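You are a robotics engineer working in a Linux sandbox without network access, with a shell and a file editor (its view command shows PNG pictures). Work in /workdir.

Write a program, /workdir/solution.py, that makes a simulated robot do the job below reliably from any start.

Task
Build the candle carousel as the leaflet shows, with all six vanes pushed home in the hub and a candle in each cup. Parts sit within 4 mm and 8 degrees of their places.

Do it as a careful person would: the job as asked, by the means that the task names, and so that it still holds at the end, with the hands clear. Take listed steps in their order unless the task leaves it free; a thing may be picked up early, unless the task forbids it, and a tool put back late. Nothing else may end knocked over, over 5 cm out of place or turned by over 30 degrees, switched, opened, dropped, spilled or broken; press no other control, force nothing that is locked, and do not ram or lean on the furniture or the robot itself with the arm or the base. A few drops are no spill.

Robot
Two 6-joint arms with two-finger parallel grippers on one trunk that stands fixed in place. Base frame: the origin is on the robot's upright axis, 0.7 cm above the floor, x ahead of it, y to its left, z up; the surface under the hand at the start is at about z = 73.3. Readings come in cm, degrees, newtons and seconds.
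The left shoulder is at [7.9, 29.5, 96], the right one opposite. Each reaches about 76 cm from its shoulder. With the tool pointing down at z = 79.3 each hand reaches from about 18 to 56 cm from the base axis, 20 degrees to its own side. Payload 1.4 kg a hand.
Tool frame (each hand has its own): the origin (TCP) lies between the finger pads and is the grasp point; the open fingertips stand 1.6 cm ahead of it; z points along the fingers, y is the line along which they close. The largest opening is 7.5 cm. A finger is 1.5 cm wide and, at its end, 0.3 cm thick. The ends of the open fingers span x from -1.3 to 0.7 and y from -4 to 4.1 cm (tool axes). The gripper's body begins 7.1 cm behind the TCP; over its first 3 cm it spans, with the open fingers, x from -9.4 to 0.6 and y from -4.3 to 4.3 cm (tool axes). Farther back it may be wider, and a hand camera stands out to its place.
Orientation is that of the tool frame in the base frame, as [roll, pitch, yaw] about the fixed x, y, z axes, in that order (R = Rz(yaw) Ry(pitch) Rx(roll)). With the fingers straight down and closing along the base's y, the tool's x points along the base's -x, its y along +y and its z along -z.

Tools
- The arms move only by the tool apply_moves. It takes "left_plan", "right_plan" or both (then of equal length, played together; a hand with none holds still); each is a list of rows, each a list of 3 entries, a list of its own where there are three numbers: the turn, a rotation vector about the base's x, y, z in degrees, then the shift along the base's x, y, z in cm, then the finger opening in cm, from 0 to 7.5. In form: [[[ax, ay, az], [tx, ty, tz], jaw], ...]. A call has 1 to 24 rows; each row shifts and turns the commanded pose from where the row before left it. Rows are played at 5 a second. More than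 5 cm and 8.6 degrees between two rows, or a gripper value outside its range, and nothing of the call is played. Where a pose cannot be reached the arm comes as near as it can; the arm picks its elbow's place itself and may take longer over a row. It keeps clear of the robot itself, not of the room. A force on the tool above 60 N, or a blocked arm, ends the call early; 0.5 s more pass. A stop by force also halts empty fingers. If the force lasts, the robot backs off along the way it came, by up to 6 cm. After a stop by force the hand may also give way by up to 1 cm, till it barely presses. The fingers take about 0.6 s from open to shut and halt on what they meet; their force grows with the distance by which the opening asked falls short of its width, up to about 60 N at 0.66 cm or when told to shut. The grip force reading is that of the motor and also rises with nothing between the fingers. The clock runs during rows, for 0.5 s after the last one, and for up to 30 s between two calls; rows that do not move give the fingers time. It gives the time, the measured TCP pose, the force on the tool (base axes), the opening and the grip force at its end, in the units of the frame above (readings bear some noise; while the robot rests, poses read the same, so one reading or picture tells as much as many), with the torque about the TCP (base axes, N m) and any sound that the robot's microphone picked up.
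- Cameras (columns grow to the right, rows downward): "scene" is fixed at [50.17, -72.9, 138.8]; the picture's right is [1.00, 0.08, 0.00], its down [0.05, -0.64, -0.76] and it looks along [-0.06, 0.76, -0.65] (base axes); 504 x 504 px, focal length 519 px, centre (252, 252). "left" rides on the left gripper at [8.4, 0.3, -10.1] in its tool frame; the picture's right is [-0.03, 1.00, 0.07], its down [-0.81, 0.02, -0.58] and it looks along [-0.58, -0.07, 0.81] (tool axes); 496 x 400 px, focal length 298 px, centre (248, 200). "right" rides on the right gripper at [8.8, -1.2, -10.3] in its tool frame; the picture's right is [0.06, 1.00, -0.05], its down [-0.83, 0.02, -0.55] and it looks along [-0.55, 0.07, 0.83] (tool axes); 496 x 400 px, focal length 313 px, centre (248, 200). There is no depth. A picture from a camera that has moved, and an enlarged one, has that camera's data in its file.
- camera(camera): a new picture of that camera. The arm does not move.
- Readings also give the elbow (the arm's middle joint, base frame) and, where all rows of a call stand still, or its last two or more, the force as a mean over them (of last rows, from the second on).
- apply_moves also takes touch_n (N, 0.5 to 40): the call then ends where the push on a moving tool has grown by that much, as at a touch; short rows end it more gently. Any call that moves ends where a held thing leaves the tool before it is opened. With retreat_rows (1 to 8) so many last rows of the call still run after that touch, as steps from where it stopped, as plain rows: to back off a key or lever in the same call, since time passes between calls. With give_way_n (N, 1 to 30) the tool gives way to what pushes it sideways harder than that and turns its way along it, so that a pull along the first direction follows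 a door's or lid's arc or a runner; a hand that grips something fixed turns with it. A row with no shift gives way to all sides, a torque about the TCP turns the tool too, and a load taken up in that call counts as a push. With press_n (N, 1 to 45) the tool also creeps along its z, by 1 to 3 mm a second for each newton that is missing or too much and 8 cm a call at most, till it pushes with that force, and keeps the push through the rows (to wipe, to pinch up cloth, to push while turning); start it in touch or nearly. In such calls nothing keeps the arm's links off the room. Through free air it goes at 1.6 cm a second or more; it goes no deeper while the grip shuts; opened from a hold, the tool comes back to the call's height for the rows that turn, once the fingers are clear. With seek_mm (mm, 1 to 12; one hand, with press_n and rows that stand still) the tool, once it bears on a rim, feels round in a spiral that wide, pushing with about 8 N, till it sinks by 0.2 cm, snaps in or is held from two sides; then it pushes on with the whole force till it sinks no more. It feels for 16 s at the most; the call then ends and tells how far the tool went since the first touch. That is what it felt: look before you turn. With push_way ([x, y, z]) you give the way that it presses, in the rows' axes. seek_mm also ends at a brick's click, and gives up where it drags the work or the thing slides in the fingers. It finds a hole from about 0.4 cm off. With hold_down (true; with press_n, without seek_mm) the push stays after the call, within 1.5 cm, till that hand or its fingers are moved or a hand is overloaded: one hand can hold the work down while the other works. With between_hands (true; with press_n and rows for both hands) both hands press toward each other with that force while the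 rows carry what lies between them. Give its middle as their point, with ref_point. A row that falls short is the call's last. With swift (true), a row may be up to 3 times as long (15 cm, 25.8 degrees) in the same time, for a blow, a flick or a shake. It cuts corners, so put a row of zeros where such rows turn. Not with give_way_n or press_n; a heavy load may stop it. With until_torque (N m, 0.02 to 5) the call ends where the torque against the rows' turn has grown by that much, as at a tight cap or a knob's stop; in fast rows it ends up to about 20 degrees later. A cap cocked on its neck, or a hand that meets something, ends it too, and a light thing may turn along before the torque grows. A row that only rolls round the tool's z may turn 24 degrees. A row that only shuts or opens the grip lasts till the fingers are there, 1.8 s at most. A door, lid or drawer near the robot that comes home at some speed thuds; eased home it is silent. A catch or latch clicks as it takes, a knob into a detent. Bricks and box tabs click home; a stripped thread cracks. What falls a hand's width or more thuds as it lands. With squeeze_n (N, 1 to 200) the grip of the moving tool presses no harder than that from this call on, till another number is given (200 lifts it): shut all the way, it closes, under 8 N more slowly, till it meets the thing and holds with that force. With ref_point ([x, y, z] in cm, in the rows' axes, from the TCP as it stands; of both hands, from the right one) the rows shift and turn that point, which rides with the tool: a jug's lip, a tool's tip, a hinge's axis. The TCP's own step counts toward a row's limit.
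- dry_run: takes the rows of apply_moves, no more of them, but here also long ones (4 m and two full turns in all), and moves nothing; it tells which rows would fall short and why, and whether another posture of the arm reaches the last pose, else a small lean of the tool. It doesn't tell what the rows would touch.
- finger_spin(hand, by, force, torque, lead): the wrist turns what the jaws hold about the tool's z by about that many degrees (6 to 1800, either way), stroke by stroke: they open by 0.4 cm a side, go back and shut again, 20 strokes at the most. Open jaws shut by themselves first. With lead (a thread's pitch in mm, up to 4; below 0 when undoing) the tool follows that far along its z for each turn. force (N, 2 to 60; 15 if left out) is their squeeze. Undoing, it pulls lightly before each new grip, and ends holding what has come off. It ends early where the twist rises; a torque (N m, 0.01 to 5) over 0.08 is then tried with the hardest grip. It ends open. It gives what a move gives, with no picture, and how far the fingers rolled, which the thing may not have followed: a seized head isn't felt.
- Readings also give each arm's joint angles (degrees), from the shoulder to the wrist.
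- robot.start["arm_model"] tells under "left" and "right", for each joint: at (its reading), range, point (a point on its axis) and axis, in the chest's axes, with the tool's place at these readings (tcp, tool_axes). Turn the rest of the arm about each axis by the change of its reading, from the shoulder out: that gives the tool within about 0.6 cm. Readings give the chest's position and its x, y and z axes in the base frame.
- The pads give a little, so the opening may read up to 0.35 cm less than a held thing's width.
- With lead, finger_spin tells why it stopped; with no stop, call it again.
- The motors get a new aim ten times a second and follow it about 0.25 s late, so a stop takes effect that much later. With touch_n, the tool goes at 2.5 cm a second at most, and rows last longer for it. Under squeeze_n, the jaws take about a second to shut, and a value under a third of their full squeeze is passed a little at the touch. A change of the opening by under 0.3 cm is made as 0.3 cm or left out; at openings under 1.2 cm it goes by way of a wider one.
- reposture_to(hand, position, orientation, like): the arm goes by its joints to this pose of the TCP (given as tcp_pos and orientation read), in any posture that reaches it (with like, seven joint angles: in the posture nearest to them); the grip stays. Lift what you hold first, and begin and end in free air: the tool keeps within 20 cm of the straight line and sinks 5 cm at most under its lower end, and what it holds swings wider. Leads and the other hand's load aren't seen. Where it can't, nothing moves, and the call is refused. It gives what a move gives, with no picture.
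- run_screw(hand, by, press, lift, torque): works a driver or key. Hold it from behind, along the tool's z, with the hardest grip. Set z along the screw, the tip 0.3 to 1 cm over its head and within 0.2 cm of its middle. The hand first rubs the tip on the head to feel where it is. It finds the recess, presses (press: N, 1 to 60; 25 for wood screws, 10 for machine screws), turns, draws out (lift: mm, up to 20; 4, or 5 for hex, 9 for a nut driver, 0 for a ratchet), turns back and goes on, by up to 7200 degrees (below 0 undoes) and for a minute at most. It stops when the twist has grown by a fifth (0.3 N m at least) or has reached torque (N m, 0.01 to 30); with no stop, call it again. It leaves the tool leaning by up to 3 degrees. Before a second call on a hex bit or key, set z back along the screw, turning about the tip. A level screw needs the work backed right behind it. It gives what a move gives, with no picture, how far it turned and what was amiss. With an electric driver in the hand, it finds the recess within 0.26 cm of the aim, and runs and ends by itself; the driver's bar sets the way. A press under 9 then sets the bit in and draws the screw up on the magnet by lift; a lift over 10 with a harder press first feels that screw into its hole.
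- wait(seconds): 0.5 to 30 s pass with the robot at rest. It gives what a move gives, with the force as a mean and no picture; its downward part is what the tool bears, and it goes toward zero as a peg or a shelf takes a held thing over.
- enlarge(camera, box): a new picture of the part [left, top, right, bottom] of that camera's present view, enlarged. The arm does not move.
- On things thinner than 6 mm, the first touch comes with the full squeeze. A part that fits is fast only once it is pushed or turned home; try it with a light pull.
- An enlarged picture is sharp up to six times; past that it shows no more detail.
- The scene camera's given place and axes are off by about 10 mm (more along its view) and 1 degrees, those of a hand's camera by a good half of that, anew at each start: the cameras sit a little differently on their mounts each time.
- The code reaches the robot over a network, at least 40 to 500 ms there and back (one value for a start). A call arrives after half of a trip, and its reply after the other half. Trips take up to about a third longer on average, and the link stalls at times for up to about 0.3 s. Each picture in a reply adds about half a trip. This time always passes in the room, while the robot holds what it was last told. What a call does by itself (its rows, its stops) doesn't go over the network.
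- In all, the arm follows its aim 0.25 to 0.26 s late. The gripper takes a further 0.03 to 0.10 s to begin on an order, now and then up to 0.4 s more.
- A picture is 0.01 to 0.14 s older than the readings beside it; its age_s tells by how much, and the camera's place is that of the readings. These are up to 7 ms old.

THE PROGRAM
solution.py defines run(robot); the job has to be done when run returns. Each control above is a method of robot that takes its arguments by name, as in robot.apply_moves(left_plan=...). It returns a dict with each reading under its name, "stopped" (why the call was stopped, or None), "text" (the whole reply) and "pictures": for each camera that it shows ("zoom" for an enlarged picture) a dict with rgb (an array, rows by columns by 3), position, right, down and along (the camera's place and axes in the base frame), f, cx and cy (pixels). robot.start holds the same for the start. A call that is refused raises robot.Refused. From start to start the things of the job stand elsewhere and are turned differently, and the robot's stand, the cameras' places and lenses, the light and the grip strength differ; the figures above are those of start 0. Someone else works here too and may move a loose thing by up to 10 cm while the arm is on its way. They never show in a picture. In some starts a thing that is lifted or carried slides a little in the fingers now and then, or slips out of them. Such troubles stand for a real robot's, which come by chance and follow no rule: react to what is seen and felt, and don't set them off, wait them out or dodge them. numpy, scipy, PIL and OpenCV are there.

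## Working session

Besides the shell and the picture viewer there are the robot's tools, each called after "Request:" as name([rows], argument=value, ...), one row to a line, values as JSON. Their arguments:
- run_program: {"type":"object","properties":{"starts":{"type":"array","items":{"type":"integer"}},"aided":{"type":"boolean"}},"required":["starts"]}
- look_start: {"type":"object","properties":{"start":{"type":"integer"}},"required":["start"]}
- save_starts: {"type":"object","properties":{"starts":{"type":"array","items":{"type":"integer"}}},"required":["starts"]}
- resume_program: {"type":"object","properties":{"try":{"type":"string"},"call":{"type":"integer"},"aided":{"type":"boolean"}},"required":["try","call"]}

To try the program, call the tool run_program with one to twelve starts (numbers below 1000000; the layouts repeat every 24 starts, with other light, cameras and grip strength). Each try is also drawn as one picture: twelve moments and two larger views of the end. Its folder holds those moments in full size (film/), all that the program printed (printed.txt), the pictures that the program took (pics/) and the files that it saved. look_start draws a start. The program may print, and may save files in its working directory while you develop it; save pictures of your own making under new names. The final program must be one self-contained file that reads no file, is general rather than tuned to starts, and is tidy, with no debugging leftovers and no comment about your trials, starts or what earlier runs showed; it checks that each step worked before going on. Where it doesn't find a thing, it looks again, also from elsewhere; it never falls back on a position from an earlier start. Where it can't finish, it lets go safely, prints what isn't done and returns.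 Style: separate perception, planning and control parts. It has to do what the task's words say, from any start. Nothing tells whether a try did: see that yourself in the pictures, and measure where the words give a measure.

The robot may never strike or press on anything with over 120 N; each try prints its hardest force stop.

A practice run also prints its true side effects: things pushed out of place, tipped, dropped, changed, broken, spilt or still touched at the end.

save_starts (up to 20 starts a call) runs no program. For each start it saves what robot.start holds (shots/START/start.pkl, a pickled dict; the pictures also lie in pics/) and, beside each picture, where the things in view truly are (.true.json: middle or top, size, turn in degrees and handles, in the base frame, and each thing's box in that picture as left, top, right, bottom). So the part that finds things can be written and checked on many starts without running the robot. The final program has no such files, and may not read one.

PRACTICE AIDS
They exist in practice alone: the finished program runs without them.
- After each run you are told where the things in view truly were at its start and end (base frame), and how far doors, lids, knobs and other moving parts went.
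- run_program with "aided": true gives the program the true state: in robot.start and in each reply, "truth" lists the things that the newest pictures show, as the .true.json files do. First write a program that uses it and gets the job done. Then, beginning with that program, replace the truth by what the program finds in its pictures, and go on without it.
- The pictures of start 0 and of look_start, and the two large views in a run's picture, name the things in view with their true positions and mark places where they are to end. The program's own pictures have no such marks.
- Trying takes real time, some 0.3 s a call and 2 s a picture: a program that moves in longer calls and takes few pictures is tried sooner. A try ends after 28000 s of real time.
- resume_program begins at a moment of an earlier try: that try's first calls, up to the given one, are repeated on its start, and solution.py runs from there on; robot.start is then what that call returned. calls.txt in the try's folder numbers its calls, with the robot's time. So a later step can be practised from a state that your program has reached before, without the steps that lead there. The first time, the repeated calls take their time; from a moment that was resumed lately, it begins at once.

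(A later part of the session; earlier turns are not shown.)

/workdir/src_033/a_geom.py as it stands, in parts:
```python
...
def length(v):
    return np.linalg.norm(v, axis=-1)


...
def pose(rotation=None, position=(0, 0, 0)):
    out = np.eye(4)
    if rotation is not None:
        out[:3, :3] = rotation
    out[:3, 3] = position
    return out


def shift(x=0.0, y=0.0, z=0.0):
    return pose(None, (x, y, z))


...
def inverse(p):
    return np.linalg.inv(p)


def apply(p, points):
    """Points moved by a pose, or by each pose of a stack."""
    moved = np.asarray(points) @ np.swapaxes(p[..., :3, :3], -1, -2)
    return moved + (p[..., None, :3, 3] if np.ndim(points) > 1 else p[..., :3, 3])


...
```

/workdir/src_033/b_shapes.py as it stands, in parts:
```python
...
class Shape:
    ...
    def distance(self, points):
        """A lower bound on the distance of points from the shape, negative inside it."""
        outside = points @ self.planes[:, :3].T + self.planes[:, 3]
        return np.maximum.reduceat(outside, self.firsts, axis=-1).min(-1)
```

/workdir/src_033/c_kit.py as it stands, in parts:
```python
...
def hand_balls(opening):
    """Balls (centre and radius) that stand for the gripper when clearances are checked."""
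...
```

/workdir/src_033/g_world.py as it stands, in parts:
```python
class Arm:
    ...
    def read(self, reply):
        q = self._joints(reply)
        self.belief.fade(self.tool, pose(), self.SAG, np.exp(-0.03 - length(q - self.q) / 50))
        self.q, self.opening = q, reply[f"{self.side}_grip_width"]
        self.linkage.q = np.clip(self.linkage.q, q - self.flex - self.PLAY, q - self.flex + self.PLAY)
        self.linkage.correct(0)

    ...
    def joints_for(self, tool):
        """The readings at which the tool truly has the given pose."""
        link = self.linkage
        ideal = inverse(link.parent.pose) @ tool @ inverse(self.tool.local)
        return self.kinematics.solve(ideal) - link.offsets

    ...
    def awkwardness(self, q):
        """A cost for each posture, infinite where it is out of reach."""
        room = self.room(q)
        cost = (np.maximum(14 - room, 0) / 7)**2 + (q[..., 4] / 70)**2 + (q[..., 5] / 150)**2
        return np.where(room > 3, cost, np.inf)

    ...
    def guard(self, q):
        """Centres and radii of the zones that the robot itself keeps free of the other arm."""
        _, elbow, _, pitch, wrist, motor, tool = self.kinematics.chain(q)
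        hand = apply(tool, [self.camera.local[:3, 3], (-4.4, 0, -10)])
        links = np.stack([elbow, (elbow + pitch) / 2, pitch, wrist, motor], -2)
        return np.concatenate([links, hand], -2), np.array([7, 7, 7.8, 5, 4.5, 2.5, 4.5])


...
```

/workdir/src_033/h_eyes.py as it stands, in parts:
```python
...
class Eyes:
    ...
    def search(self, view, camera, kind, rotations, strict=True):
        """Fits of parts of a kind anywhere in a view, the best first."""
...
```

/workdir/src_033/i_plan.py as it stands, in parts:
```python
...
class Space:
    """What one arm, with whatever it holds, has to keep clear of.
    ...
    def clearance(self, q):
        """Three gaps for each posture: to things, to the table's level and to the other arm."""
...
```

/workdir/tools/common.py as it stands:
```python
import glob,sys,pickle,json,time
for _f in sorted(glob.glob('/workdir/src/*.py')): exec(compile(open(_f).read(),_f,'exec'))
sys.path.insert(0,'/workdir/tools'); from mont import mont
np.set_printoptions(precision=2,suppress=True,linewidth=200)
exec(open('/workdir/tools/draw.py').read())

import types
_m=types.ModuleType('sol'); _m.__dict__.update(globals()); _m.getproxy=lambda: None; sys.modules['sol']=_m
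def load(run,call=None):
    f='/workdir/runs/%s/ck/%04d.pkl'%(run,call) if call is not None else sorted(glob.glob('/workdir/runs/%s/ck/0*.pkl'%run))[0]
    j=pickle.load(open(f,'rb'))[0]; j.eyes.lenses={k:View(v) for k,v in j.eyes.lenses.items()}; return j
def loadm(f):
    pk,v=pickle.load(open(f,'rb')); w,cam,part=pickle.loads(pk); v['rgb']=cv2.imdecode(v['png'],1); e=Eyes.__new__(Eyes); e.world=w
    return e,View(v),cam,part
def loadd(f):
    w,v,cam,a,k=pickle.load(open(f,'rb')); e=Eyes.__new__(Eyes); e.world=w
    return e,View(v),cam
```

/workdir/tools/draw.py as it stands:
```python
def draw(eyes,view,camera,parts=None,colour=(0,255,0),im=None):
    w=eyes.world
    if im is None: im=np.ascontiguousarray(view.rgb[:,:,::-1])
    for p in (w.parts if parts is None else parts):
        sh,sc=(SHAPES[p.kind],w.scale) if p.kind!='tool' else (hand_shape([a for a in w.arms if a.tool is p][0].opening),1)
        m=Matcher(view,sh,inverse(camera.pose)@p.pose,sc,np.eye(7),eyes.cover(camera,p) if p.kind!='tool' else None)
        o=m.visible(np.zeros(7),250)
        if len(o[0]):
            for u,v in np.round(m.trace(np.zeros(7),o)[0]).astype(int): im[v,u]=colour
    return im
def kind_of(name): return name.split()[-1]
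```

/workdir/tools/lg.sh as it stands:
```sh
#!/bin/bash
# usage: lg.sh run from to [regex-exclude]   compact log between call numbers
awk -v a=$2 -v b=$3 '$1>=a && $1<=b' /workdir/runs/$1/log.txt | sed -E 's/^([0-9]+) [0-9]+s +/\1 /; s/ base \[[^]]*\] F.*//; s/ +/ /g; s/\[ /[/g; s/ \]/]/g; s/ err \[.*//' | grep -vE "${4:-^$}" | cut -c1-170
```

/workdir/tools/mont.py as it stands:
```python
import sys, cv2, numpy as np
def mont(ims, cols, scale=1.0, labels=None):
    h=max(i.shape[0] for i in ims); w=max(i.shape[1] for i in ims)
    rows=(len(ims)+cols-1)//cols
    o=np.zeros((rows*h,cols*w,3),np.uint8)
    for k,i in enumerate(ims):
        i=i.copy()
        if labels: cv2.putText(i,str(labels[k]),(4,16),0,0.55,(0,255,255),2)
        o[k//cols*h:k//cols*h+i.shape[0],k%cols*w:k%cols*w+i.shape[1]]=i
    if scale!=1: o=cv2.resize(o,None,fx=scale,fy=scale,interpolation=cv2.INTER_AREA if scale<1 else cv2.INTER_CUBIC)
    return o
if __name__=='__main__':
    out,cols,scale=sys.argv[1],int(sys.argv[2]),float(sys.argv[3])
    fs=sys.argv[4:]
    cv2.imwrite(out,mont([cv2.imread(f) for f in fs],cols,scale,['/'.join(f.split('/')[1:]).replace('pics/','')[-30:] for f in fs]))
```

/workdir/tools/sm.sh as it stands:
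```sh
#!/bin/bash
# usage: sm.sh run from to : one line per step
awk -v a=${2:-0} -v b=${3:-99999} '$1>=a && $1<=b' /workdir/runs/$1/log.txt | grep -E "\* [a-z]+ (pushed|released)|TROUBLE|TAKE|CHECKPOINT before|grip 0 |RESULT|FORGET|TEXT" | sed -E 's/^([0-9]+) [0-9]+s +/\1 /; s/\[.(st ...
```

```bash
cd /workdir && python tools/mont.py /tmp/m.png 3 0.9 runs/033_start6/o/{1397,1400,1408}_right.jpg runs/033_start20/o/{1399,1402}_right.jpg $(ls runs/033_start20/o/*_right.jpg | awk -F'[/_]' '$5>1412' | head -1); tools/lg.sh 033_start20 1403 1445 "inspected|candle|post" | head -50
```

```text
1403 regain left vane True from 0.27 [-0.01 0.01 0.02 0.15 -0.43 0.39]
1405 glide right 1 [42.03 3.8 99.92] q [56. 18. 99. 9. -49. 34.]
1406 see scene board True q0.99 n259 s2 [-0.01 0. -0.01 -0. 0.02 0.06]
1407 see scene base True q0.86 n172 s0 [-0. 0. -0. 0. 0. 0.01]
1411 glide right 2 [40.84 -13.86 104.54] q [20. 13. 76. 66. 21. -38.]
1412 see right base True q0.75 n291 s3 [0.07 -0.18 0.09 0.27 0.23 -0.09]
1413 regain right turntable True from 0.74 [0.01 -0.01 0.08 -0.17 -3.06 -24.12]
1413 regain right hub True from 0.60 [0.04 0.04 -0.15 -2.98 -0.42 23.9]
1413 see right turntable True q0.86 n294 s0 [-0. 0.01 -0.03 -0.04 -0.07 -0.09]
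1413 see right bridge True q0.93 n140 s7 [0.72 0.01 0.11 -0.51 -0.24 -1.01]
1413 see right hub True q0.92 n188 s0 [-0. -0. 0.01 0.07 -0.11 0.01]
1413 see right vane True q0.89 n120 s3 [-0.04 -0.01 -0.05 2.29 -0.64 -0.03]
1413 see right vane True q0.84 n134 s2 [0. -0.02 -0.03 -0.76 1.01 -1.13]
1413 see right vane True q0.82 n104 s0 [-0.14 -0.01 -0.02 0.4 0.35 0.41]
1413 see right vane True q0.92 n202 s2 [-0.06 0.07 0.07 -0.13 -0.29 1.27]
1413 see right vane True q0.94 n192 s1 [-0.01 0.01 -0.05 1.08 0.58 0.67]
1413 CHECKPOINT before vane scale 1.0345
1413 PLAN -41.1 left relay None 0.4s
1414 see scene base True q0.87 n187 s2 [0.12 0.04 -0.01 0. -0.01 -0.04]
1416 glide left 1 [49.51 21.24 101.29] q [12. 28. 103. 3. -74. -72.]
1416 TAKE right hub [49.64 4.68 97.4] cost 0.0 tilt 70 yaw -2 [-0.91 -0.53 1.58] [-0.01 0. 1.4]
1420 glide right 2 [42.97 4.87 98.84] q [57. 23. 97. 4. -53. 30.]
1421 see right hub True q0.96 n133 s2 [-0.16 0.12 0.05 1.14 -0.2 0.24]
1423 glide right 1 [45.8 4.66 97.47] q [54. 27. 94. 2. -49. 28.]
1424 see right hub True q0.96 n160 s25 [0.29 -0. -0.07 -0.38 0.17 -0.13]
1424 steer 0 True 0.9->0.9 [0.08 0.29 0.12 0.01 -0.47 0.07]
1426 glide right 1 [47.13 4.78 97.13] q [52. 29. 92. 1. -48. 27.]
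1427 steer 1 True 1.1->1.0 [0.04 -0.03 -0.15 -0.63 -0.1 0.01]
1428 see right hub True q0.70 n153 s7 [-0.04 0.07 0.12 -0.32 -0.15 0.1]
1428 steer 0 True 0.8->0.8 [0.11 -0.06 -0.06 -0.55 -0.29 -0.05]
1428 * tool grasping [-0.1 0.05 0.07 0.55 0.29 0.05]
1429 grip 0 5.1 52.1
1430 see right hub True q0.80 n151 s2 [0.09 0.06 0.03 -2.59 0.1 0.33]
1432 * hub swung 61.47910049678799 [-0.13 0.48 -0.01 0.14 -0.59 0.62]
1434 glide left 1 [49.94 19.15 96.7] q [9. 34. 110. -17. -72. -80.]
1435 see left hub True q0.86 n177 s14 [-0.04 -0.04 0.02 0.54 -0.2 -1.55]
1435 see left vane True q0.88 n197 s0 [0. -0.03 0.02 0.31 0.19 -0.17]
1436 regain right hub True from 0.64 [0.21 0.28 0.01 -1.38 -0.09 2.42]
1436 see right hub True q0.79 n154 s0 [-0.07 -0.04 0.34 0.94 2.61 -0.37]
1436 see right vane None q0.73 n15 s0 [-0.02 -0.02 -0.01 -0.02 0.02 -0.17]
1437 see scene hub True q1.00 n35 s42 [-0.05 0.56 0.01 0.07 0.68 3.07]
1437 see scene vane True q0.89 n201 s6 [-0.01 -0.03 0.02 0.05 0.69 -0.66]
1439 glide left 1 [50.11 18.43 96.14] q [8. 36. 111. -26. -73. -87.]
1440 steer 1 True 1.0->0.3 [-0.02 -0. -0.05 -0.15 -0.17 -0.16]
1441 see left hub True q0.84 n179 s2 [0.01 0.1 -0.06 -0.21 0.08 0.26]
1441 see left vane True q0.90 n199 s2 [-0. 0.01 -0.01 -0.09 -0.15 0.25]
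1442 see right hub True q0.81 n151 s5 [0.01 -0.01 0.05 0.34 0.01 -0.01]
1443 see scene hub True q1.00 n47 s6 [-0. 0.08 0. -0.23 -0.09 0.26]
1443 see scene vane True q0.84 n206 s2 [0.02 0.03 0.01 0. 0.37 0.]
```

View /tmp/m.png

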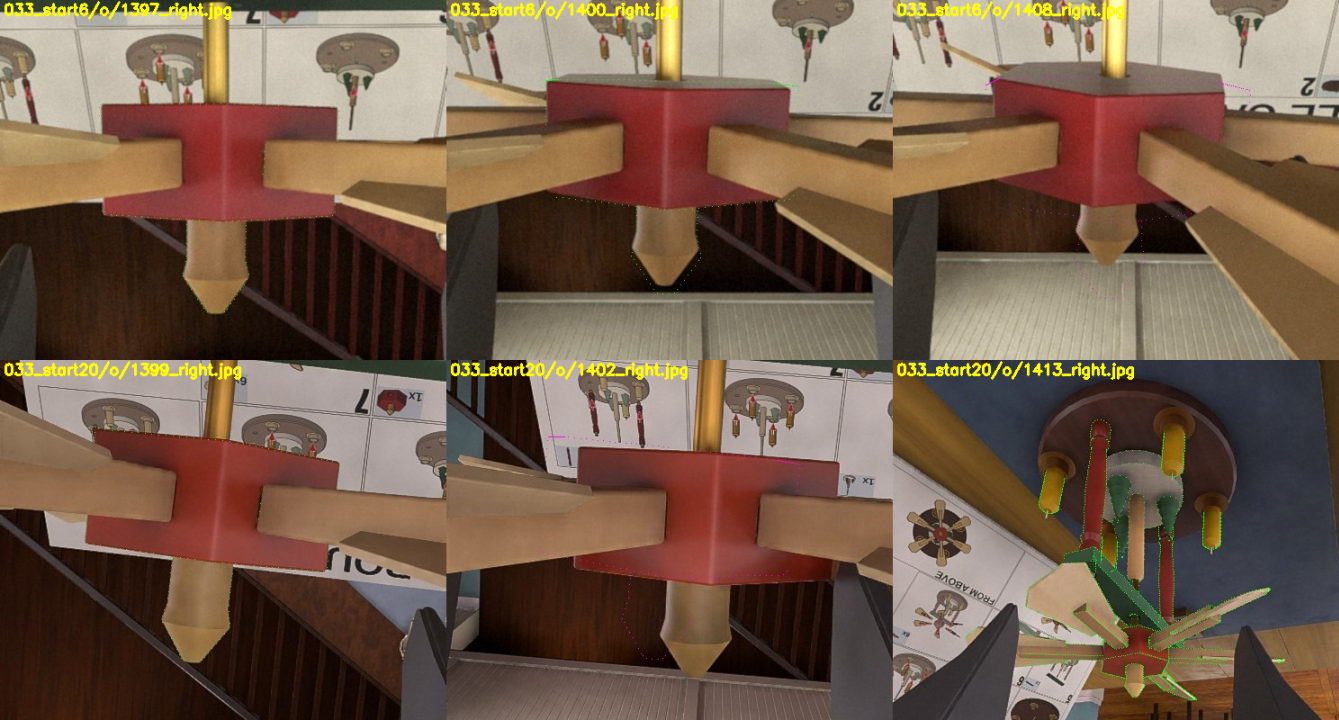

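```bash
cd /workdir && tools/lg.sh 033_start6 1260 1356 "inspected|candle|post|see (left|scene)|turntable|hub|bridge|base|CHECK" | head -60; tools/sm.sh 033_start2 430 800; tools/lg.sh 033_start2 625 655 "glide|steer" | head -30;  python tools/mont.py /tmp/m.png 4 0.7 $(ls runs/033_start6/o/*_right.jpg | awk -F'[/_]' '$5>1260 && $5<1356' | head -16)
```

```text
1260 see right vane True q0.99 n46 s8 [0.04 -0.03 0.01 0.24 0.88 -0.3]
1260 * vane released [-0.06 0.01 0.6] [0.01 -0.06 -0.01 -0.3 0.46 -0.23]
1260 PLAN 20.5 right relay (9.4, 0, 0) 4.3s
1260 TAKE right vane [36.16 -31.71 74.32] cost 4.4 tilt 15 yaw -43 [2.75 0. 0.] [-0.06 0. 1.26]
1264 glide right 2 [37.73 -33.33 80.18] q [-5. 22. 121. 30. -11. 36.]
1265 see right vane True q0.87 n134 s2 [-0.38 0.08 0.05 -0.05 -0.4 -0.55]
1267 glide right 1 [37.94 -33.64 76.87] q [-5. 27. 123. 23. -12. 36.]
1268 see right vane True q0.89 n139 s1 [0.08 -0.01 0.01 -0. -0.02 -0.13]
1268 steer 0 True 0.4->0.4 [-0.08 0.04 0.13 -0.02 0.24 -0.05]
1270 glide right 1 [37.97 -33.68 76.54] q [-5. 28. 123. 22. -12. 36.]
1275 steer 5 False 6.3->5.6 [-0.1 0.07 -0.93 -0.03 0.53 -0.17]
1276 see right vane True q0.88 n139 s7 [-0.09 -0.14 0.02 0.17 -0.11 -0.22]
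1281 steer 5 False 6.4->6.5 [-0.25 0.03 -1.05 -0.18 0.99 -0.29]
1281 * tool grasping [0.23 -0.04 1.05 0.18 -0.99 0.29]
1281 TROUBLE the fingers do not get to the vane ['step', 'fit_vane', 'fetch', 'pick_up', '<lambda>', 'close_on']
1283 glide right 1 [37.22 -32.93 81.4] q [-4. 18. 123. 31. -12. 37.]
1285 PLAN 20.0 right relay (9.4, 0, 0) 4.3s
1285 TAKE right vane [35.94 -32.03 74.28] cost 5.3 tilt 10 yaw -43 [2.75 0. 0.] [0.03 0. 1.49]
1287 glide right 1 [37.88 -33.63 80.48] q [-7. 25. 115. 37. -8. 35.]
1288 see right vane True q0.83 n157 s0 [0.01 -0. 0.06 0.15 -0.27 -0.34]
1290 glide right 1 [38.02 -33.74 77.02] q [-7. 30. 117. 30. -9. 35.]
1291 see right vane True q0.91 n140 s1 [0.03 0.05 0. -0.1 -0.07 -0.08]
1291 steer 0 True 0.3->0.3 [-0.04 -0.02 0.23 -0.11 0.34 -0.04]
1293 glide right 1 [38.13 -33.76 76.67] q [-7. 31. 117. 29. -9. 35.]
1298 steer 5 False 5.8->5.4 [-0.17 -0.03 -0.88 -0.09 0.43 -0.05]
1299 see right vane True q0.93 n140 s0 [-0.03 -0.03 -0. 0.07 -0.14 -0.08]
1304 steer 5 False 5.5->5.3 [-0.16 -0.04 -0.87 -0.15 0.56 -0.08]
1304 * tool grasping [0.15 0.04 0.86 0.15 -0.56 0.08]
1304 TROUBLE the fingers do not get to the vane ['step', 'fit_vane', 'fetch', 'pick_up', '<lambda>', 'close_on']
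1306 glide right 1 [37.54 -33.15 81.55] q [-6. 23. 115. 39. -9. 36.]
1308 PLAN 22.0 right relay (9.4, 0, 0) 4.9s
1308 TAKE right vane [35.94 -32.07 74.26] cost 5.6 tilt 20 yaw -43 [2.75 0. 0.] [0.03 0. 1.49]
1310 glide right 1 [38.14 -33.66 80.77] q [-3. 19. 124. 26. -16. 37.]
1311 see right vane True q0.89 n119 s0 [-0.11 0.01 0.04 0.14 -0.31 -0.03]
1313 glide right 1 [37.76 -33.76 76.81] q [-3. 26. 126. 18. -16. 37.]
1314 see right vane True q0.92 n135 s4 [0.1 0.07 -0.06 -0.23 0.01 -0.29]
1314 steer 0 True 0.7->0.7 [0.02 0.13 0.41 -0.02 0.1 0.13]
1316 glide right 1 [37.86 -33.91 76.48] q [-3. 26. 126. 17. -16. 37.]
1321 steer 5 False 5.1->4.8 [-0.23 0.15 -0.76 0.35 0.65 0.01]
1322 see right vane True q0.91 n135 s1 [-0.03 -0.03 0.01 0.09 -0.07 -0.06]
1327 steer 5 False 5.0->4.4 [-0.2 0.15 -0.69 0.41 0.89 -0.3]
1327 * tool grasping [0.18 -0.15 0.69 -0.41 -0.89 0.3]
1327 TROUBLE the fingers do not get to the vane ['step', 'fit_vane', 'fetch', 'pick_up', '<lambda>', 'close_on']
1329 glide right 1 [36.66 -32.61 81.04] q [-1. 16. 127. 27. -17. 39.]
1335 glide left 2 [37.91 17.33 101.95] q [-17. 1. 95. 61. -21. 41.]
1339 glide right 1 [37.65 -17.46 102.03] q [17. 3. 94. 64. 19. -40.]
1341 see right vane True q0.86 n193 s24 [0.21 0.19 0.27 1.14 1.37 -0.03]
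1341 see right vane True q0.89 n109 s2 [0.09 -0.01 0.03 0.74 0.12 0.]
1341 see right vane True q0.84 n142 s10 [0.09 0.07 0.07 -0.69 1.52 0.01]
1341 see right vane True q0.88 n138 s4 [0.04 -0.02 -0.02 0.4 -0.17 0.5]
1341 see right vane True q0.86 n200 s3 [-0.01 0.03 0.02 -0.48 -0.09 1.01]
1341 PLAN 22.6 right relay (9.4, 0, 0) 5.0s
1341 TAKE right vane [35.92 -32.15 74.28] cost 5.2 tilt 13 yaw -43 [2.75 0. 0.] [0.03 0. 1.49]
1343 glide right 1 [36.98 -35.09 80.12] q [-18. 28. 115. 37. 10. 25.]
1344 see right vane True q0.85 n143 s2 [0.26 -0. 0.04 -0.33 1.25 0.34]
1346 glide right 1 [37.72 -34.48 76.89] q [-16. 33. 116. 29. 11. 26.]
1347 see right vane True q0.92 n144 s12 [-0.21 0.09 0.04 -0.03 -0.06 0.26]
1347 steer 0 True 0.6->0.6 [-0.06 -0.17 0.26 0.01 -0.24 0.01]
1349 glide right 1 [37.91 -34.31 76.3] q [-17. 34. 116. 28. 11. 26.]
1354 steer 5 False 3.6->3.7 [-0.03 -0.17 -0.58 -1.95 0.72 0.68]
3N:-0.03;9N:-0.;rel [0.01 0.01 0.31];
472 post;472 l:post [56 22 82.61] t25 y-4;g1.59;3N:-0.;9N:0.01;rel [-0. 0.03 0.07];
537 bridge;537 r:bridge [30 -19 74.67] t30 y84;g2.52;3N:1.05;9N:0.91;14N:0.85;20N:0.74;28N:0.72;rel [0.8 0.08 5.22];651 TROUBLE the bridge is not home ;
653 bridge;653 r:bridge [47 -6 91.23] t40 y85;g2.52;3N:0.91;9N:0.5;14N:0.01;20N:-0.02;rel [-0.01 0.13 1.44];
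689 hub;689 r:hub [41 13 76.54] t25 y38;g1.48;3N:-0.08;9N:-0.04;

625 see left post True q0.98 n112 s0 [0. -0.01 -0.02 0.01 -0. 0.02]
625 see left post True q0.94 n119 s1 [0.02 0.02 -0.03 0.44 -0.1 0.9]
625 see left bridge True q0.96 n140 s2 [0.08 -0.02 0.05 -0.04 0.2 0.57]
625 * bridge shaken [0.18 -0.14 -0.3 0.19 -0.08 -0.81]
628 see right base True q0.83 n29 s6 [-0.06 -0.2 -0.46 0.25 0.71 -0.24]
628 see right bridge True q0.90 n120 s4 [-0.03 0.05 0.36 -0.66 0.07 0.15]
629 see left base True q0.87 n206 s3 [-0.04 -0.08 -0.19 0.04 -0.34 0.16]
629 see left bridge True q0.93 n158 s4 [-0.06 0.09 0.11 0.07 0.23 0.25]
629 * bridge pushed 3 [1.05 0.61 1.85] [0.1 0.6 1.05 1.71 -0.68 0.12]
632 see right base None q0.89 n18 s3 [-0.31 -0.01 0.04 0. 0.96 -0.52]
632 see right bridge True q0.88 n112 s4 [-0.03 0.05 0.23 -2.7 -0.33 -0.74]
633 see left base True q0.88 n198 s1 [-0.06 0.04 0.12 0.01 0.06 0.05]
633 see left bridge True q0.94 n169 s4 [-0.1 -0.1 -0. 0.13 -0.37 -0.67]
633 * bridge pushed 9 [0.91 0.84 3.99] [0.05 0.84 0.91 3.94 -0.49 0.46]
636 see right base True q0.94 n41 s3 [0.04 -0.17 -0.2 0.25 0.85 -0.46]
636 see right bridge True q0.87 n111 s4 [-0.03 0.05 0.16 -2.59 -0.22 -0.83]
637 see left base True q0.87 n206 s2 [0.04 -0. -0.01 -0.04 -0.67 0.2]
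637 see left bridge True q0.93 n165 s1 [0.04 -0.06 -0.02 0.02 0.14 -0.43]
637 * bridge pushed 14 [0.85 0.7 4.23] [0.29 0.64 0.84 4.23 0. -0.18]
640 see right base True q0.86 n74 s1 [0.07 0.03 0.15 0.18 -0.19 0.01]
640 see right bridge True q0.85 n112 s8 [-0. 0.01 0.21 -4.15 -0.17 -0.36]
641 see left base True q0.87 n204 s0 [0. 0.02 0.1 0.02 0. -0.]
641 see left bridge True q0.93 n168 s0 [0.01 0.01 0.01 -0.11 0.14 -0.13]
641 * bridge pushed 20 [0.74 0.27 5.31] [0.25 0.11 0.74 5.29 0.31 -0.37]
644 see right base True q0.85 n105 s7 [0.29 -0.5 0.15 0.53 0.27 0.5]
644 see right bridge True q0.83 n102 s10 [-0. 0.06 0.07 -4.82 -0.28 -0.5]
645 see left base True q0.89 n206 s0 [0.06 -0.01 0.02 0.03 -0.09 0.02]
645 see left bridge True q0.96 n166 s1 [0. 0.06 0.04 -0.28 0.15 0.14]
645 * bridge pushed 28 [0.72 0.12 5.33] [0.12 -0.03 0.72 5.28 -0.43 -0.52]
647 grip 4.17 4.11 0.1
```

View /tmp/m.png

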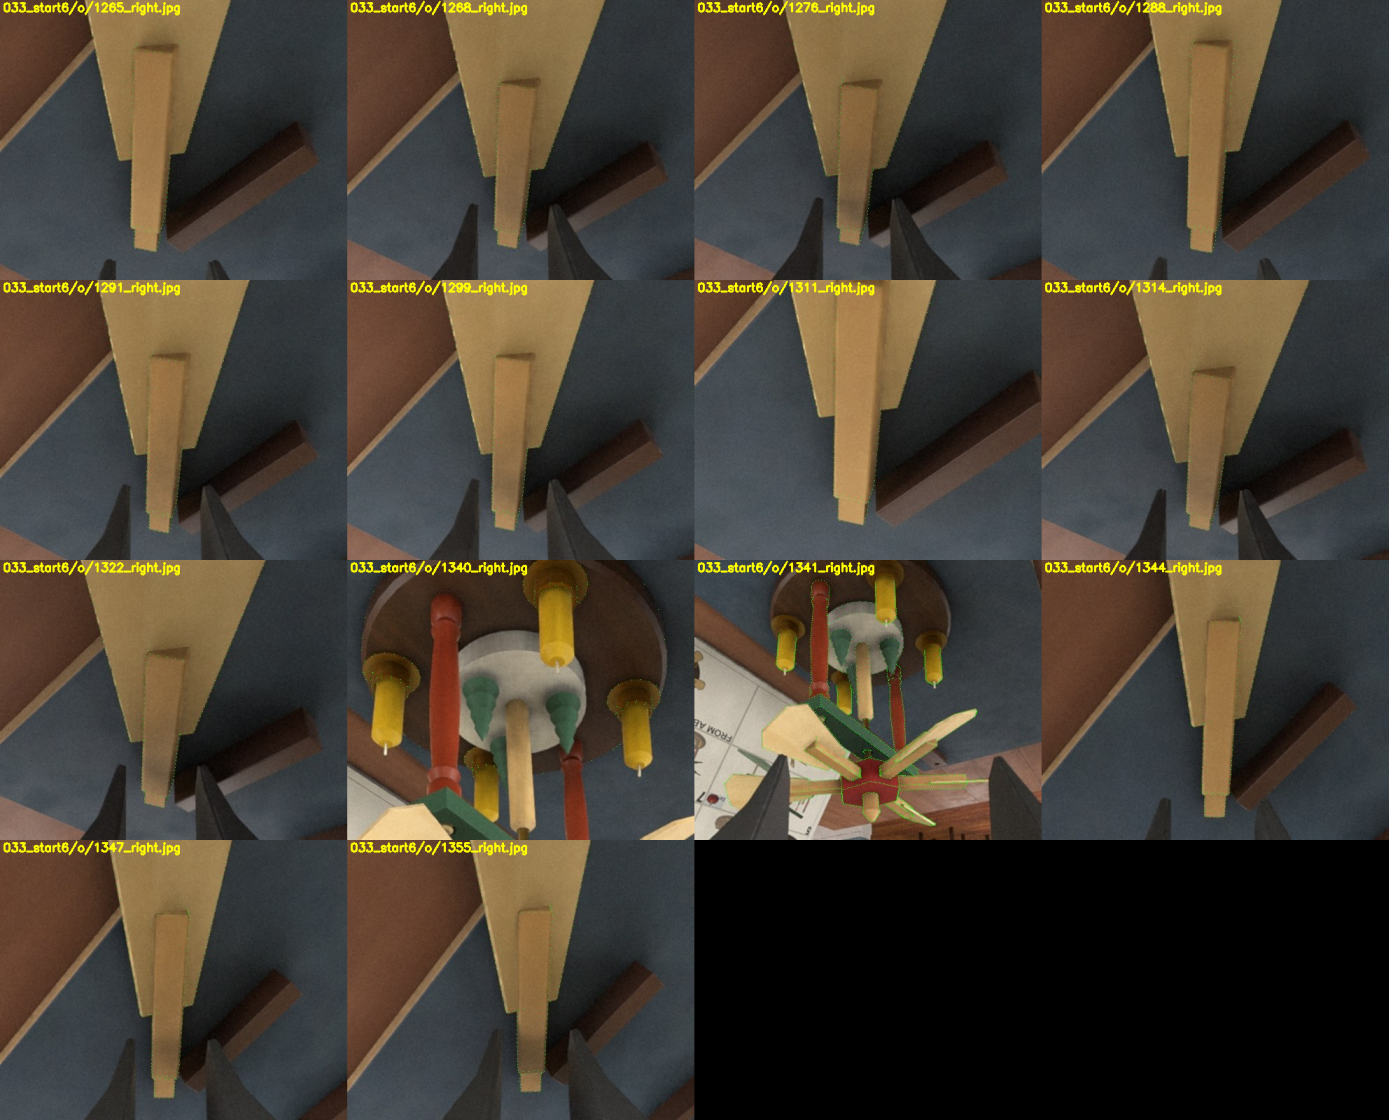

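```bash
cd /workdir && cat > /tmp/t.py <<'E'
exec(open('/workdir/tools/common.py').read())
for run,cs in (('033_start6',(1281,1304,1327)),('033_start2',(1268,)),('033_start20',(1076,)),('033_start23',(350,))):
  for c in cs:
    j=load(run,c); w=j.world
    arm=min(w.arms,key=lambda a:a.tool.pose[2,3])
    for name,T in (('now',arm.tool.pose),('plan',w.tried[-1])):
        b=hand_balls(round(arm.opening,1)); P=apply(inverse(w.board.pose)@T,b[:,:3])
        d=w.scale*SHAPES['board'].distance(P/w.scale)-b[:,3]; k=d.argmin()
        print(run,c,name,'%.2f'%d.min(),b[k],P[k]/w.scale, Space(w,arm,arm.opening,None).clearance(arm.joints_for(T)[None]))
E
timeout 100 python /tmp/t.py; tools/lg.sh 033_start2 1250 1290 "CHECK|scene|glide" | head -24;  tools/lg.sh 033_start20 1058 1090 "CHECK|scene|glide" | head -20; tools/lg.sh 033_start23 330 362 "CHECK|scene|glide" | head -20; python tools/mont.py /tmp/m.png 3 0.8 $(ls runs/033_start2/o/*t.jpg | awk -F'[/_]' '$5<1268' | tail -1) $(ls runs/033_start20/o/*t.jpg | awk -F'[/_]' '$5<1076' | tail -1) $(ls runs/033_start23/o/*t.jpg | awk -F'[/_]' '$5<350' | tail -1)
```

```text
033_start6 1281 now 0.19 [-0.37  1.39  1.6   0.14] [ 32.77 -12.24   1.36] [[0.59 0.28 2.3 ]]
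033_start6 1281 plan -0.08 [-0.84  1.45  1.1   0.18] [ 32.65 -12.     0.95] [[ 0.37 -0.01  2.3 ]]
033_start6 1304 now 0.23 [-0.37  1.39  1.6   0.14] [ 32.74 -12.28   1.35] [[0.62 0.3  2.3 ]]
033_start6 1304 plan 0.08 [-0.84  1.45  1.1   0.18] [ 32.97 -12.17   1.07] [[0.53 0.06 2.3 ]]
033_start6 1327 now 0.23 [-0.41  1.45  1.1   0.18] [ 32.84 -12.32   1.75] [[0.68 0.23 2.3 ]]
033_start6 1327 plan 0.10 [0.47 1.39 1.6  0.14] [ 32.2  -12.99   0.25] [[0.55 0.03 2.3 ]]
033_start2 1268 now 0.15 [-0.37  1.89  1.6   0.14] [ 33.1  -12.18   1.41] [[0.6  0.25 2.3 ]]
033_start2 1268 plan 0.13 [-0.84  1.95  1.1   0.18] [ 32.66 -12.2    1.3 ] [[0.58 0.06 2.3 ]]
033_start20 1076 now 0.60 [-1.38 -2.02  0.5   0.22] [34.45  7.02  2.04] [[0.92 0.26 2.3 ]]
033_start20 1076 plan 0.04 [-0.37  1.89  1.6   0.14] [36.62  3.48  0.18] [[0.49 0.01 2.3 ]]
033_start23 350 now 2.36 [-3.46  1.85 -2.    0.49] [-38.97   6.44   4.33] [[0.17 0.83 2.3 ]]
033_start23 350 plan 1.77 [-3.46  1.85 -2.    0.49] [-38.62   6.44   3.75] [[0.21 0.7  2.3 ]]
1252 see right vane True q0.83 n207 s7 [-0.35 0.22 0.63 -1.3 -0.39 -0.13]
1255 see right vane True q0.81 n217 s2 [0.05 -0.04 -0.01 0.02 0.39 0.13]
1255 steer 0 True 0.4->0.4 [-0.07 0.12 0.09 0.27 -0.26 -0.28]
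1262 steer 5 False 5.2->4.8 [-0.05 0.12 -0.79 -0.6 0.17 -0.34]
1263 see right vane True q0.85 n214 s4 [-0.01 -0.13 0.03 0.11 0.02 0.17]
1268 steer 5 False 5.5->5.2 [-0.1 0.13 -0.85 -0.75 0.4 -0.38]
1268 * tool grasping [0.09 -0.15 0.85 0.75 -0.4 0.38]
1268 TROUBLE the fingers do not get to the vane ['step', 'fit_vane', 'fetch', 'pick_up', '<lambda>', 'close_on']
1272 PLAN 17.2 right relay (9.4, 0, 0) 4.0s
1272 TAKE right vane [43.02 -43.68 74.7] cost 3.6 tilt 2 yaw 67 [1.8 0. 0.] [-0.06 0. 1.26]
1277 see right vane True q0.85 n161 s3 [-0.12 -0.4 -0.31 0.57 -0.11 0.16]
1280 see right vane True q0.92 n143 s3 [-0.02 0.09 0.06 0.12 0.15 -0.02]
1281 steer 1 True 1.1->0.3 [0. 0.05 0.1 -0.25 0.19 -0.17]
1283 steer 0 True 0.7->0.7 [0. 0.11 0.03 -0. 0.45 0.04]
1284 see right vane True q0.92 n147 s2 [-0.04 -0. -0.06 0.11 0.2 0.09]
1284 steer 0 True 0.6->0.6 [0.03 0.07 0.06 -0.03 0.64 0.06]
1284 * tool grasping [-0.04 -0.07 -0.06 0.03 -0.64 -0.06]
1285 grip 0 1.22 38.0
1288 regain right vane True from 0.92 [-0.07 0.01 0.01 -0.64 0.6 0.22]
1060 see right vane True q0.93 n201 s6 [0.09 -0.25 -0.01 -1.69 -0. -0.32]
1063 see right vane True q0.93 n200 s6 [0.06 0.05 0.18 0.46 -0.32 -0.21]
1063 steer 0 True 0.8->0.8 [-0.25 -0.13 -0.11 -0.01 -0.52 -0.27]
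1065 steer 0 True 0.8->0.8 [0.12 -0.03 -0.07 0.17 -0.47 0.03]
1066 see right vane True q0.90 n198 s4 [0.04 -0.07 0.11 0.3 -0.04 -0.02]
1076 steer 10 False 1.2->6.1 [-0.36 -0.11 -0.94 0.21 -1.38 -0.05]
1076 * tool grasping [0.39 0.11 0.94 -0.21 1.38 0.05]
1076 TROUBLE the fingers do not get to the vane ['step', 'fit_vane', 'fetch', 'pick_up', '<lambda>', 'close_on']
1080 PLAN 16.3 right relay (9.4, 0, 0) 8.5s
1080 TAKE right vane [52.1 -29.2 76.32] cost 3.2 tilt 2 yaw -270 [2.3 0. 0.] [-0.06 0. 1.26]
1083 see right vane True q0.85 n195 s4 [0.09 -0.55 -0.21 0.4 0.3 0.87]
1086 regain right vane False from 0.68 
1086 see right vane True q0.82 n210 s34 [-0.04 0.3 0.04 0.1 0.42 -0.28]
1086 steer 0 True 0.7->0.7 [-0.06 0.16 -0.03 0.26 0.27 0.1]
1089 steer 1 True 1.9->0.4 [-0.04 -0.05 0.03 -0.09 0.1 -0.01]
1090 see right vane True q0.86 n206 s3 [-0.06 0.06 -0. 0.1 0.15 -0.05]
1090 steer 0 True 0.4->0.4 [0.01 -0. 0.07 -0.15 0.15 0.04]
1090 * tool grasping [-0.01 -0. -0.07 0.15 -0.15 -0.04]
333 see left candle True q1.00 n98 s1 [-0.11 0.15 -0.04 0.29 -0.46 -0.33]
336 regain left candle True from 0.85 [-0.29 -0.24 -0.22 -0.26 0.5 2.6]
336 see left candle True q1.00 n95 s0 [0.38 -0.05 0.23 -0.08 0.06 -2.66]
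337 steer 1 True 1.1->0.6 [0.07 0.08 -0.29 0.13 -1.45 0.62]
339 steer 0 True 0.8->0.8 [-0.04 0.08 -0.09 -0.36 -0.13 0.3]
340 see left candle True q0.99 n98 s15 [-0.24 0.01 -0.09 -0.31 -0.31 0.95]
350 steer 10 False 1.3->4.3 [-0.1 -0.2 -0.66 0.63 -2.51 2.41]
350 * tool grasping [0.16 0.22 0.67 -0.63 2.51 -2.41]
350 TROUBLE the fingers do not get to the candle ['step', 'fit_from_above', 'fetch', 'pick_up', '<lambda>', 'close_on']
354 PLAN 18.4 left relay None 3.6s
354 TAKE left candle [54.88 44.91 78.13] cost 8.5 tilt 60 yaw -239 [0. 0. 4.2] [-0.15 0. 1.03]
357 see left candle True q1.00 n98 s1 [0.32 0.1 -0.11 0.26 -0.12 0.22]
360 see left candle True q0.98 n98 s3 [-0.05 -0.06 -0.04 -0.17 0.32 0.96]
360 steer 0 True 0.2->0.2 [0. -0.03 -0.06 -0.34 0.45 0.37]
```

View /tmp/m.png

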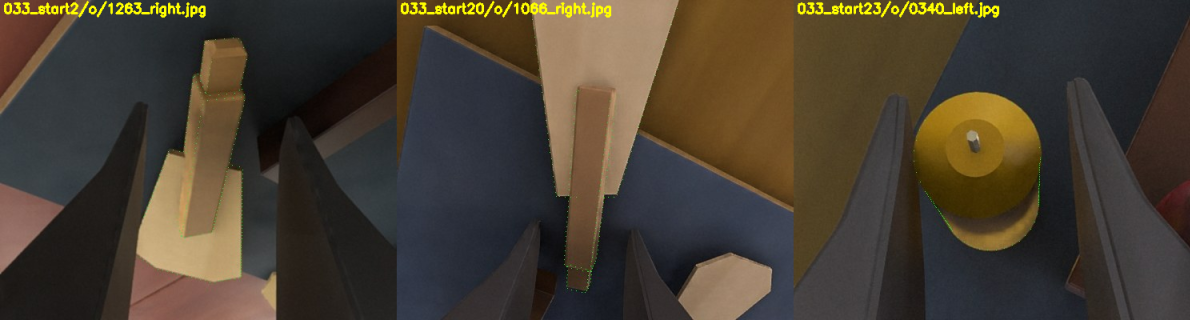

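```bash
cd /workdir && cat tools/vanes.py tools/sub.py tools/mocks.sh tools/plans.sh tools/pre.py; nproc; for f in runs/03[0-3]_*/log.txt; do grep -h "robot's body" $f | head -1 | cut -c1-60 | sed "s|^|$f |"; done
```

```text
exec(open('/workdir/tools/common.py').read())
run=sys.argv[1]; kind=sys.argv[2]
j=load(run,int(sys.argv[3]) if len(sys.argv)>3 else None); w=j.world
print(run,w.base.pose[:3,3],'board',w.board.pose[:3,3],heading(w.board.pose[:3,0]))
for part in w.loose(kind):
    out=[]
    for arm in w.arms:
      best=(np.inf,)
      for hold in HOLDS[kind]:
        for g in hold.grasps(kind,w.scale,(1.3,0.7)):
                c,gg=plan_pick(cache(lambda o: Space(w,arm,o,None))(g.opening),part,g)
                if c+g.cost<best[0]: T=part.pose@gg.local; best=(float(round(c+g.cost,1)),hold.spot,round(angle_between(T[:3,2],-Z)),round(heading(T[:3,1])-90))
      out.append(best)
    print(w.middle(part),heading(part.pose[:3,0]).round(),part.pose[2,:3],out)
def sub(p,a,b,n=1):
    p='/workdir/'+p; s=open(p).read(); assert a in s,(p,a); open(p,'w').write(s.replace(a,b) if n==0 else s.replace(a,b,n))
def cut(p,a,b,new):
    """replace from marker a up to (not including) marker b (None = end)"""
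    p='/workdir/'+p; s=open(p).read(); i=s.index(a); k=len(s) if b is None else s.index(b,i); open(p,'w').write(s[:i]+new+s[k:])
#!/bin/bash
# usage: mocks.sh run/ [run/call ...]  : whole job on the kinematic mock from checkpoints
cd /workdir; cat src/*.py tools/dev.py exp/m1.py > build/mock.py
export OMP_NUM_THREADS=1 OPENBLAS_NUM_THREADS=1
printf '%s\n' "$@" | xargs -P2 -I{} bash -c 'CK={} timeout 280 python tools/mock.py /workdir/build/mock.py 2>&1 | sort | uniq -c | tr -s " \n" " " | cut -c1-400 | sed "s#^#{}#"; echo' | grep .
#!/bin/bash
for s in "$@"; do echo -n "$s: "; grep -h "PLAN" /tmp/mock/${s%/*}/log.txt | cut -d' ' -f5- | sed -E 's/relay //; s/None //;s/\(9.4, 0, 0\) /B/; s/\(.*\) /R/; s/left /l/; s/right /r/; s/\.[0-9]//g'| tr '\n' ';'; echo; done
# pre-flight: replays the start of run 027_start7 (wake + panorama) with the current build; later pictures are crops of the panorama
import sys,types,os,json,pickle,cv2,glob,numpy as np
os.makedirs('/tmp/pre',exist_ok=True); os.chdir('/tmp/pre')
m=types.ModuleType('sol'); sys.modules['sol']=m; f='/workdir/build/last.py'
exec(compile(open(f).read(),f,'exec'),m.__dict__)
w,v,cam,a,k=pickle.load(open('/workdir/runs/027_start7/ck/disc0016.pkl','rb'))
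e=m.Eyes.__new__(m.Eyes); e.world=w; V=m.View(v); e.snap=lambda *a: V; e.panorama=e.snap; e.lenses={'scene':V}
e.review(cam); print('missing',e.missing(), e.look(cam,*w.parts[:3]), e.find_base(cam)); e.find_turns(V,cam); e.review(cam)
st=pickle.load(open('/workdir/shots/7/start.pkl','rb')); e.world=m.World(st); arm=e.world.arms[0]; views=[]
for n,o in zip([int(os.path.basename(x)[:3]) for x in sorted(glob.glob("/workdir/runs/027_start7/pics/*zoom.png"))],(2,4.5,7.5)):
    j=json.load(open('/workdir/runs/027_start7/pics/%03d_zoom.json'%n)); j=j.get('camera',j); views.append((m.View(dict(rgb=cv2.imread('/workdir/runs/027_start7/pics/%03d_zoom.png'%n)[:,:,::-1],f=st['pictures']['left']['f'],cx=248,cy=200)),o))
e.locate_camera(arm,views); print('mount diff',m.gap(arm.camera.local,w.arms[0].camera.local))
2
runs/030_start13/log.txt 936 2392s   TEXT None ["left hand out of reach, approached a
runs/032_start21/log.txt 1111 2184s   TEXT dry left hand would fall short: row 23, 24
runs/033_start18/log.txt 889 1781s   TEXT dry right hand would fall short: row 6, 7 (
runs/033_start2/log.txt 1147 2852s   TEXT dry left hand would fall short: row 7 (row
runs/033_start23/log.txt 1276 3554s   TEXT dry right hand would fall short: row 3 (ro
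```

```bash
cd /workdir && tools/lg.sh 033_start2 1140 1165 "see |CHECK|regain" | head -12; tools/lg.sh 033_start23 1268 1290 "see |CHECK|regain" | head -12; tools/lg.sh 032_start21 1100 1125 "see |CHECK|regain" | head -12; cat > /tmp/t.py <<'E'
import re,glob,numpy as np
exec(open('/workdir/tools/common.py').read())
j=load('033_start2',1147); w=j.world
R=[]
for f in sorted(glob.glob('/workdir/runs/03[23]_*/log.txt')):
    for l in open(f):
        m=re.search(r'glide (\w+) \d+ \[.*?\] q \[(.*?)\]',l)
        if m:
            a=w.arms[m[1]=='right']; q=np.array(m[2].split(),float); c,r=a.guard(q); c=c[2:]-a.kinematics.shoulder
            d=length(c[:,:2])-r[2:]; R.append([d.min(),d.argmin(),c[d.argmin(),2],*q])
R=np.array(R); print(R[np.argsort(R[:,0])[:14]]); print(np.percentile(R[:,0],[0.5,1,2,5,10]))
for run,c,k in (('033_start2',1147,0),('033_start23',1276,1)):
    w=load(run,c).world; a=w.arms[k]
    for T in (w.tried[-1],w.tried[-1]@shift(z=-5),shift(z=1.5)@w.tried[-1]):
        q=a.joints_for(T); c,r=a.guard(q); c=c[2:]-a.kinematics.shoulder; print(run,q.round(),length(c[:,:2])-r[2:],c[:,2],a.awkwardness(q))
E
timeout 100 python /tmp/t.py
```

```text
1141 glide right 1 [44.11 -24.15 87.2] q [1. 46. 67. 74. 14. 22.]
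1142 TAKE left vane [40.76 -22.75 86.62] cost 0.1 tilt 87 yaw -52 [9.4 0. 0.] [-0.33 0. 0.56]
1147 TEXT dry left hand would fall short: row 7 (row 7: the arm would meet the robot's body; short by 0.6 cm and 0.0 degrees; another posture of the arm reaches the last 
1147 TROUBLE a move can't be made (it would fall short) ['step', 'fit_vane', 'fetch', 'hand_over', '<lambda>', 'close_on', 'go', 'move', '<lambda>', 'glide', 'follow', 'p
1150 PLAN -5.2 right relay (9.4, 0, 0) 0.4s
1152 glide right 1 [27.88 -23.99 87.11] q [-10. 24. 117. 64. 26. 46.]
1153 TAKE left vane [26.09 -20.92 88.] cost 0.1 tilt 69 yaw -108 [9.4 0. 0.] [-0.33 0. 0.56]
1155 glide left 1 [23.89 -12.73 92.09] q [-64. 12. 139. -40. -18. 60.]
1159 glide left 1 [24.25 -15.55 91.43] q [-66. 19. 133. -41. -16. 59.]
1161 steer 0 True 0.4->0.4 [0.22 -0.23 -0.22 0.83 0.07 0.46]
1163 glide left 1 [24.61 -17.74 90.64] q [-67. 24. 127. -41. -14. 58.]
1164 steer 1 True 1.9->0.7 [0.03 0.02 -0.1 0.74 0.07 -0.21]
1271 glide right 3 [26.62 -13.52 82.68] q [38. 10. 130. 30. -9. 34.]
1274 glide right 1 [26.5 -13.96 79.25] q [39. 16. 133. 22. -10. 35.]
1275 steer 0 True 0.5->0.5 [0.11 0.14 0.16 -0.2 -0.35 -0.25]
1276 TEXT dry right hand would fall short: row 3 (row 3: the arm would meet the robot's body; short by 0.3 cm and 0.0 degrees; another posture of the arm reaches the last
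1276 TROUBLE a move can't be made (it would fall short) ['step', 'fit_vane', 'fetch', 'pick_up', '<lambda>', 'close_on', 'straight', '<lambda>', 'glide', 'follow', 'play'
1278 glide left 1 [40.84 28.87 98.17] q [25. 29. 103. 58. -76. -12.]
1280 glide right 1 [25.61 -13.73 84.36] q [40. 6. 130. 35. -10. 36.]
1282 PLAN 16.6 right relay (9.4, 0, 0) 3.7s
1282 TAKE right vane [30.31 -13.73 76.59] cost 4.0 tilt 5 yaw 4 [1.8 0. 0.] [0.03 0. 1.49]
1284 glide right 1 [26.53 -13.5 82.83] q [34. 21. 116. 46. -3. 32.]
1287 glide right 1 [26.11 -13.9 79.48] q [35. 26. 119. 39. -3. 32.]
1288 steer 0 True 0.6->0.6 [0.21 0.02 -0.08 0.18 -0.2 -0.09]
1102 glide right 1 [53.24 -33.17 76.18] q [-9. 60. 65. 58. -1. 87.]
1102 steer 0 True 0.8->0.8 [0.02 -0.11 -0.06 0. 0.07 -0.04]
1103 steer 0 True 0.9->0.9 [0. -0.13 -0.07 0.12 0.3 -0.02]
1103 * tool grasping [-0.01 0.13 0.07 -0.12 -0.3 0.02]
1104 grip 0 0.94 33.6
1106 glide right 1 [53.12 -33.14 79.27] q [-9. 57. 62. 64. -1. 87.]
1109 glide right 1 [44.03 -24.02 87.44] q [-0. 44. 70. 75. 12. 41.]
1110 TAKE left vane [41.8 -22.11 87.5] cost 0.1 tilt 79 yaw -83 [9.4 0. 0.] [-0.33 0. 0.56]
1111 TEXT dry left hand would fall short: row 23, 24 (row 23: the arm would meet the robot's body; short by 0.6 cm and 4.0 degrees; no clear posture reaches the last pose
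1111 TROUBLE a move can't be made (it would fall short) ['step', 'fit_vane', 'fetch', 'hand_over', '<lambda>', 'close_on', 'go', '<lambda>', 'glide', 'follow', 'play']
1113 glide left 1 [41.14 26.8 95.84] q [23. 30. 108. 47. -79. -24.]
1115 PLAN 9.4 right relay (9.4, 0, 0) 0.4s
[[ -0.6    0.    34.08 -29.   -38.   110.    85.    27.    92.  ]
 [  0.66   0.    29.58 -16.   -40.   122.    69.    22.   105.  ]
 [  4.46   0.    18.71 -61.   -34.   145.    21.    -2.    58.  ]
 [  5.34   3.    11.3   -7.   -17.   118.    75.     1.    -4.  ]
 [  5.64   0.    32.87  -6.   -27.   109.    73.   -20.   -46.  ]
 [  6.08   0.    20.12  42.   -30.   140.    30.    -3.     4.  ]
 [  6.49   3.    10.43  25.   -23.   124.    66.   -28.   -11.  ]
 [  6.84   0.    16.68 -62.   -26.   146.    12.    -2.    56.  ]
 [  7.02   0.    30.15  -9.   -26.   115.    66.   -19.   -50.  ]
 [  7.09   3.     8.84  34.   -15.   126.    65.   -36.    -5.  ]
 [  7.21   3.     6.85  37.   -16.   128.    60.   -36.     0.  ]
 [  7.41   0.    28.44 -11.   -26.   119.    60.   -18.   -52.  ]
 [  7.74   3.     7.58  23.   -20.   130.    58.   -28.   -15.  ]
 [  8.06   3.     6.49  31.   -13.   131.    57.   -36.   -10.  ]]
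[ 9.47 11.46 13.65 16.89 17.89]
033_start2 [-68.  56. 102. -64.  25.  71.] [30.86 41.04 41.95 46.4  47.6 ] [-5.63 -6.09  0.4  -9.91 -6.46] 0.35134245637258377
033_start2 [-71.  50. 115. -72.  28.  70.] [26.41 36.59 37.51 41.48 43.02] [-5.42 -5.89  0.59 -9.72 -6.27] 0.3821989806215307
033_start2 [-68.  53. 103. -62.  25.  71.] [30.83 41.02 41.92 46.38 47.57] [-4.12 -4.59  1.9  -8.41 -4.96] 0.35115279156159357
033_start23 [ 38.  18. 134.  18. -10.  34.] [18.97 23.07 29.97 15.83 24.74] [  6.2   -1.08   0.06 -10.31  -7.52] 0.06885447692313836
033_start23 [ 40.   8. 132.  30. -10.  35.] [18.14 22.21 29.11 15.22 23.85] [11.04  3.75  4.87 -5.48 -2.69] 0.0747533928602457
033_start23 [ 38.  15. 134.  21. -10.  33.] [18.96 23.06 29.95 15.81 24.72] [ 7.69  0.41  1.56 -8.82 -6.03] 0.06872643491423881
```

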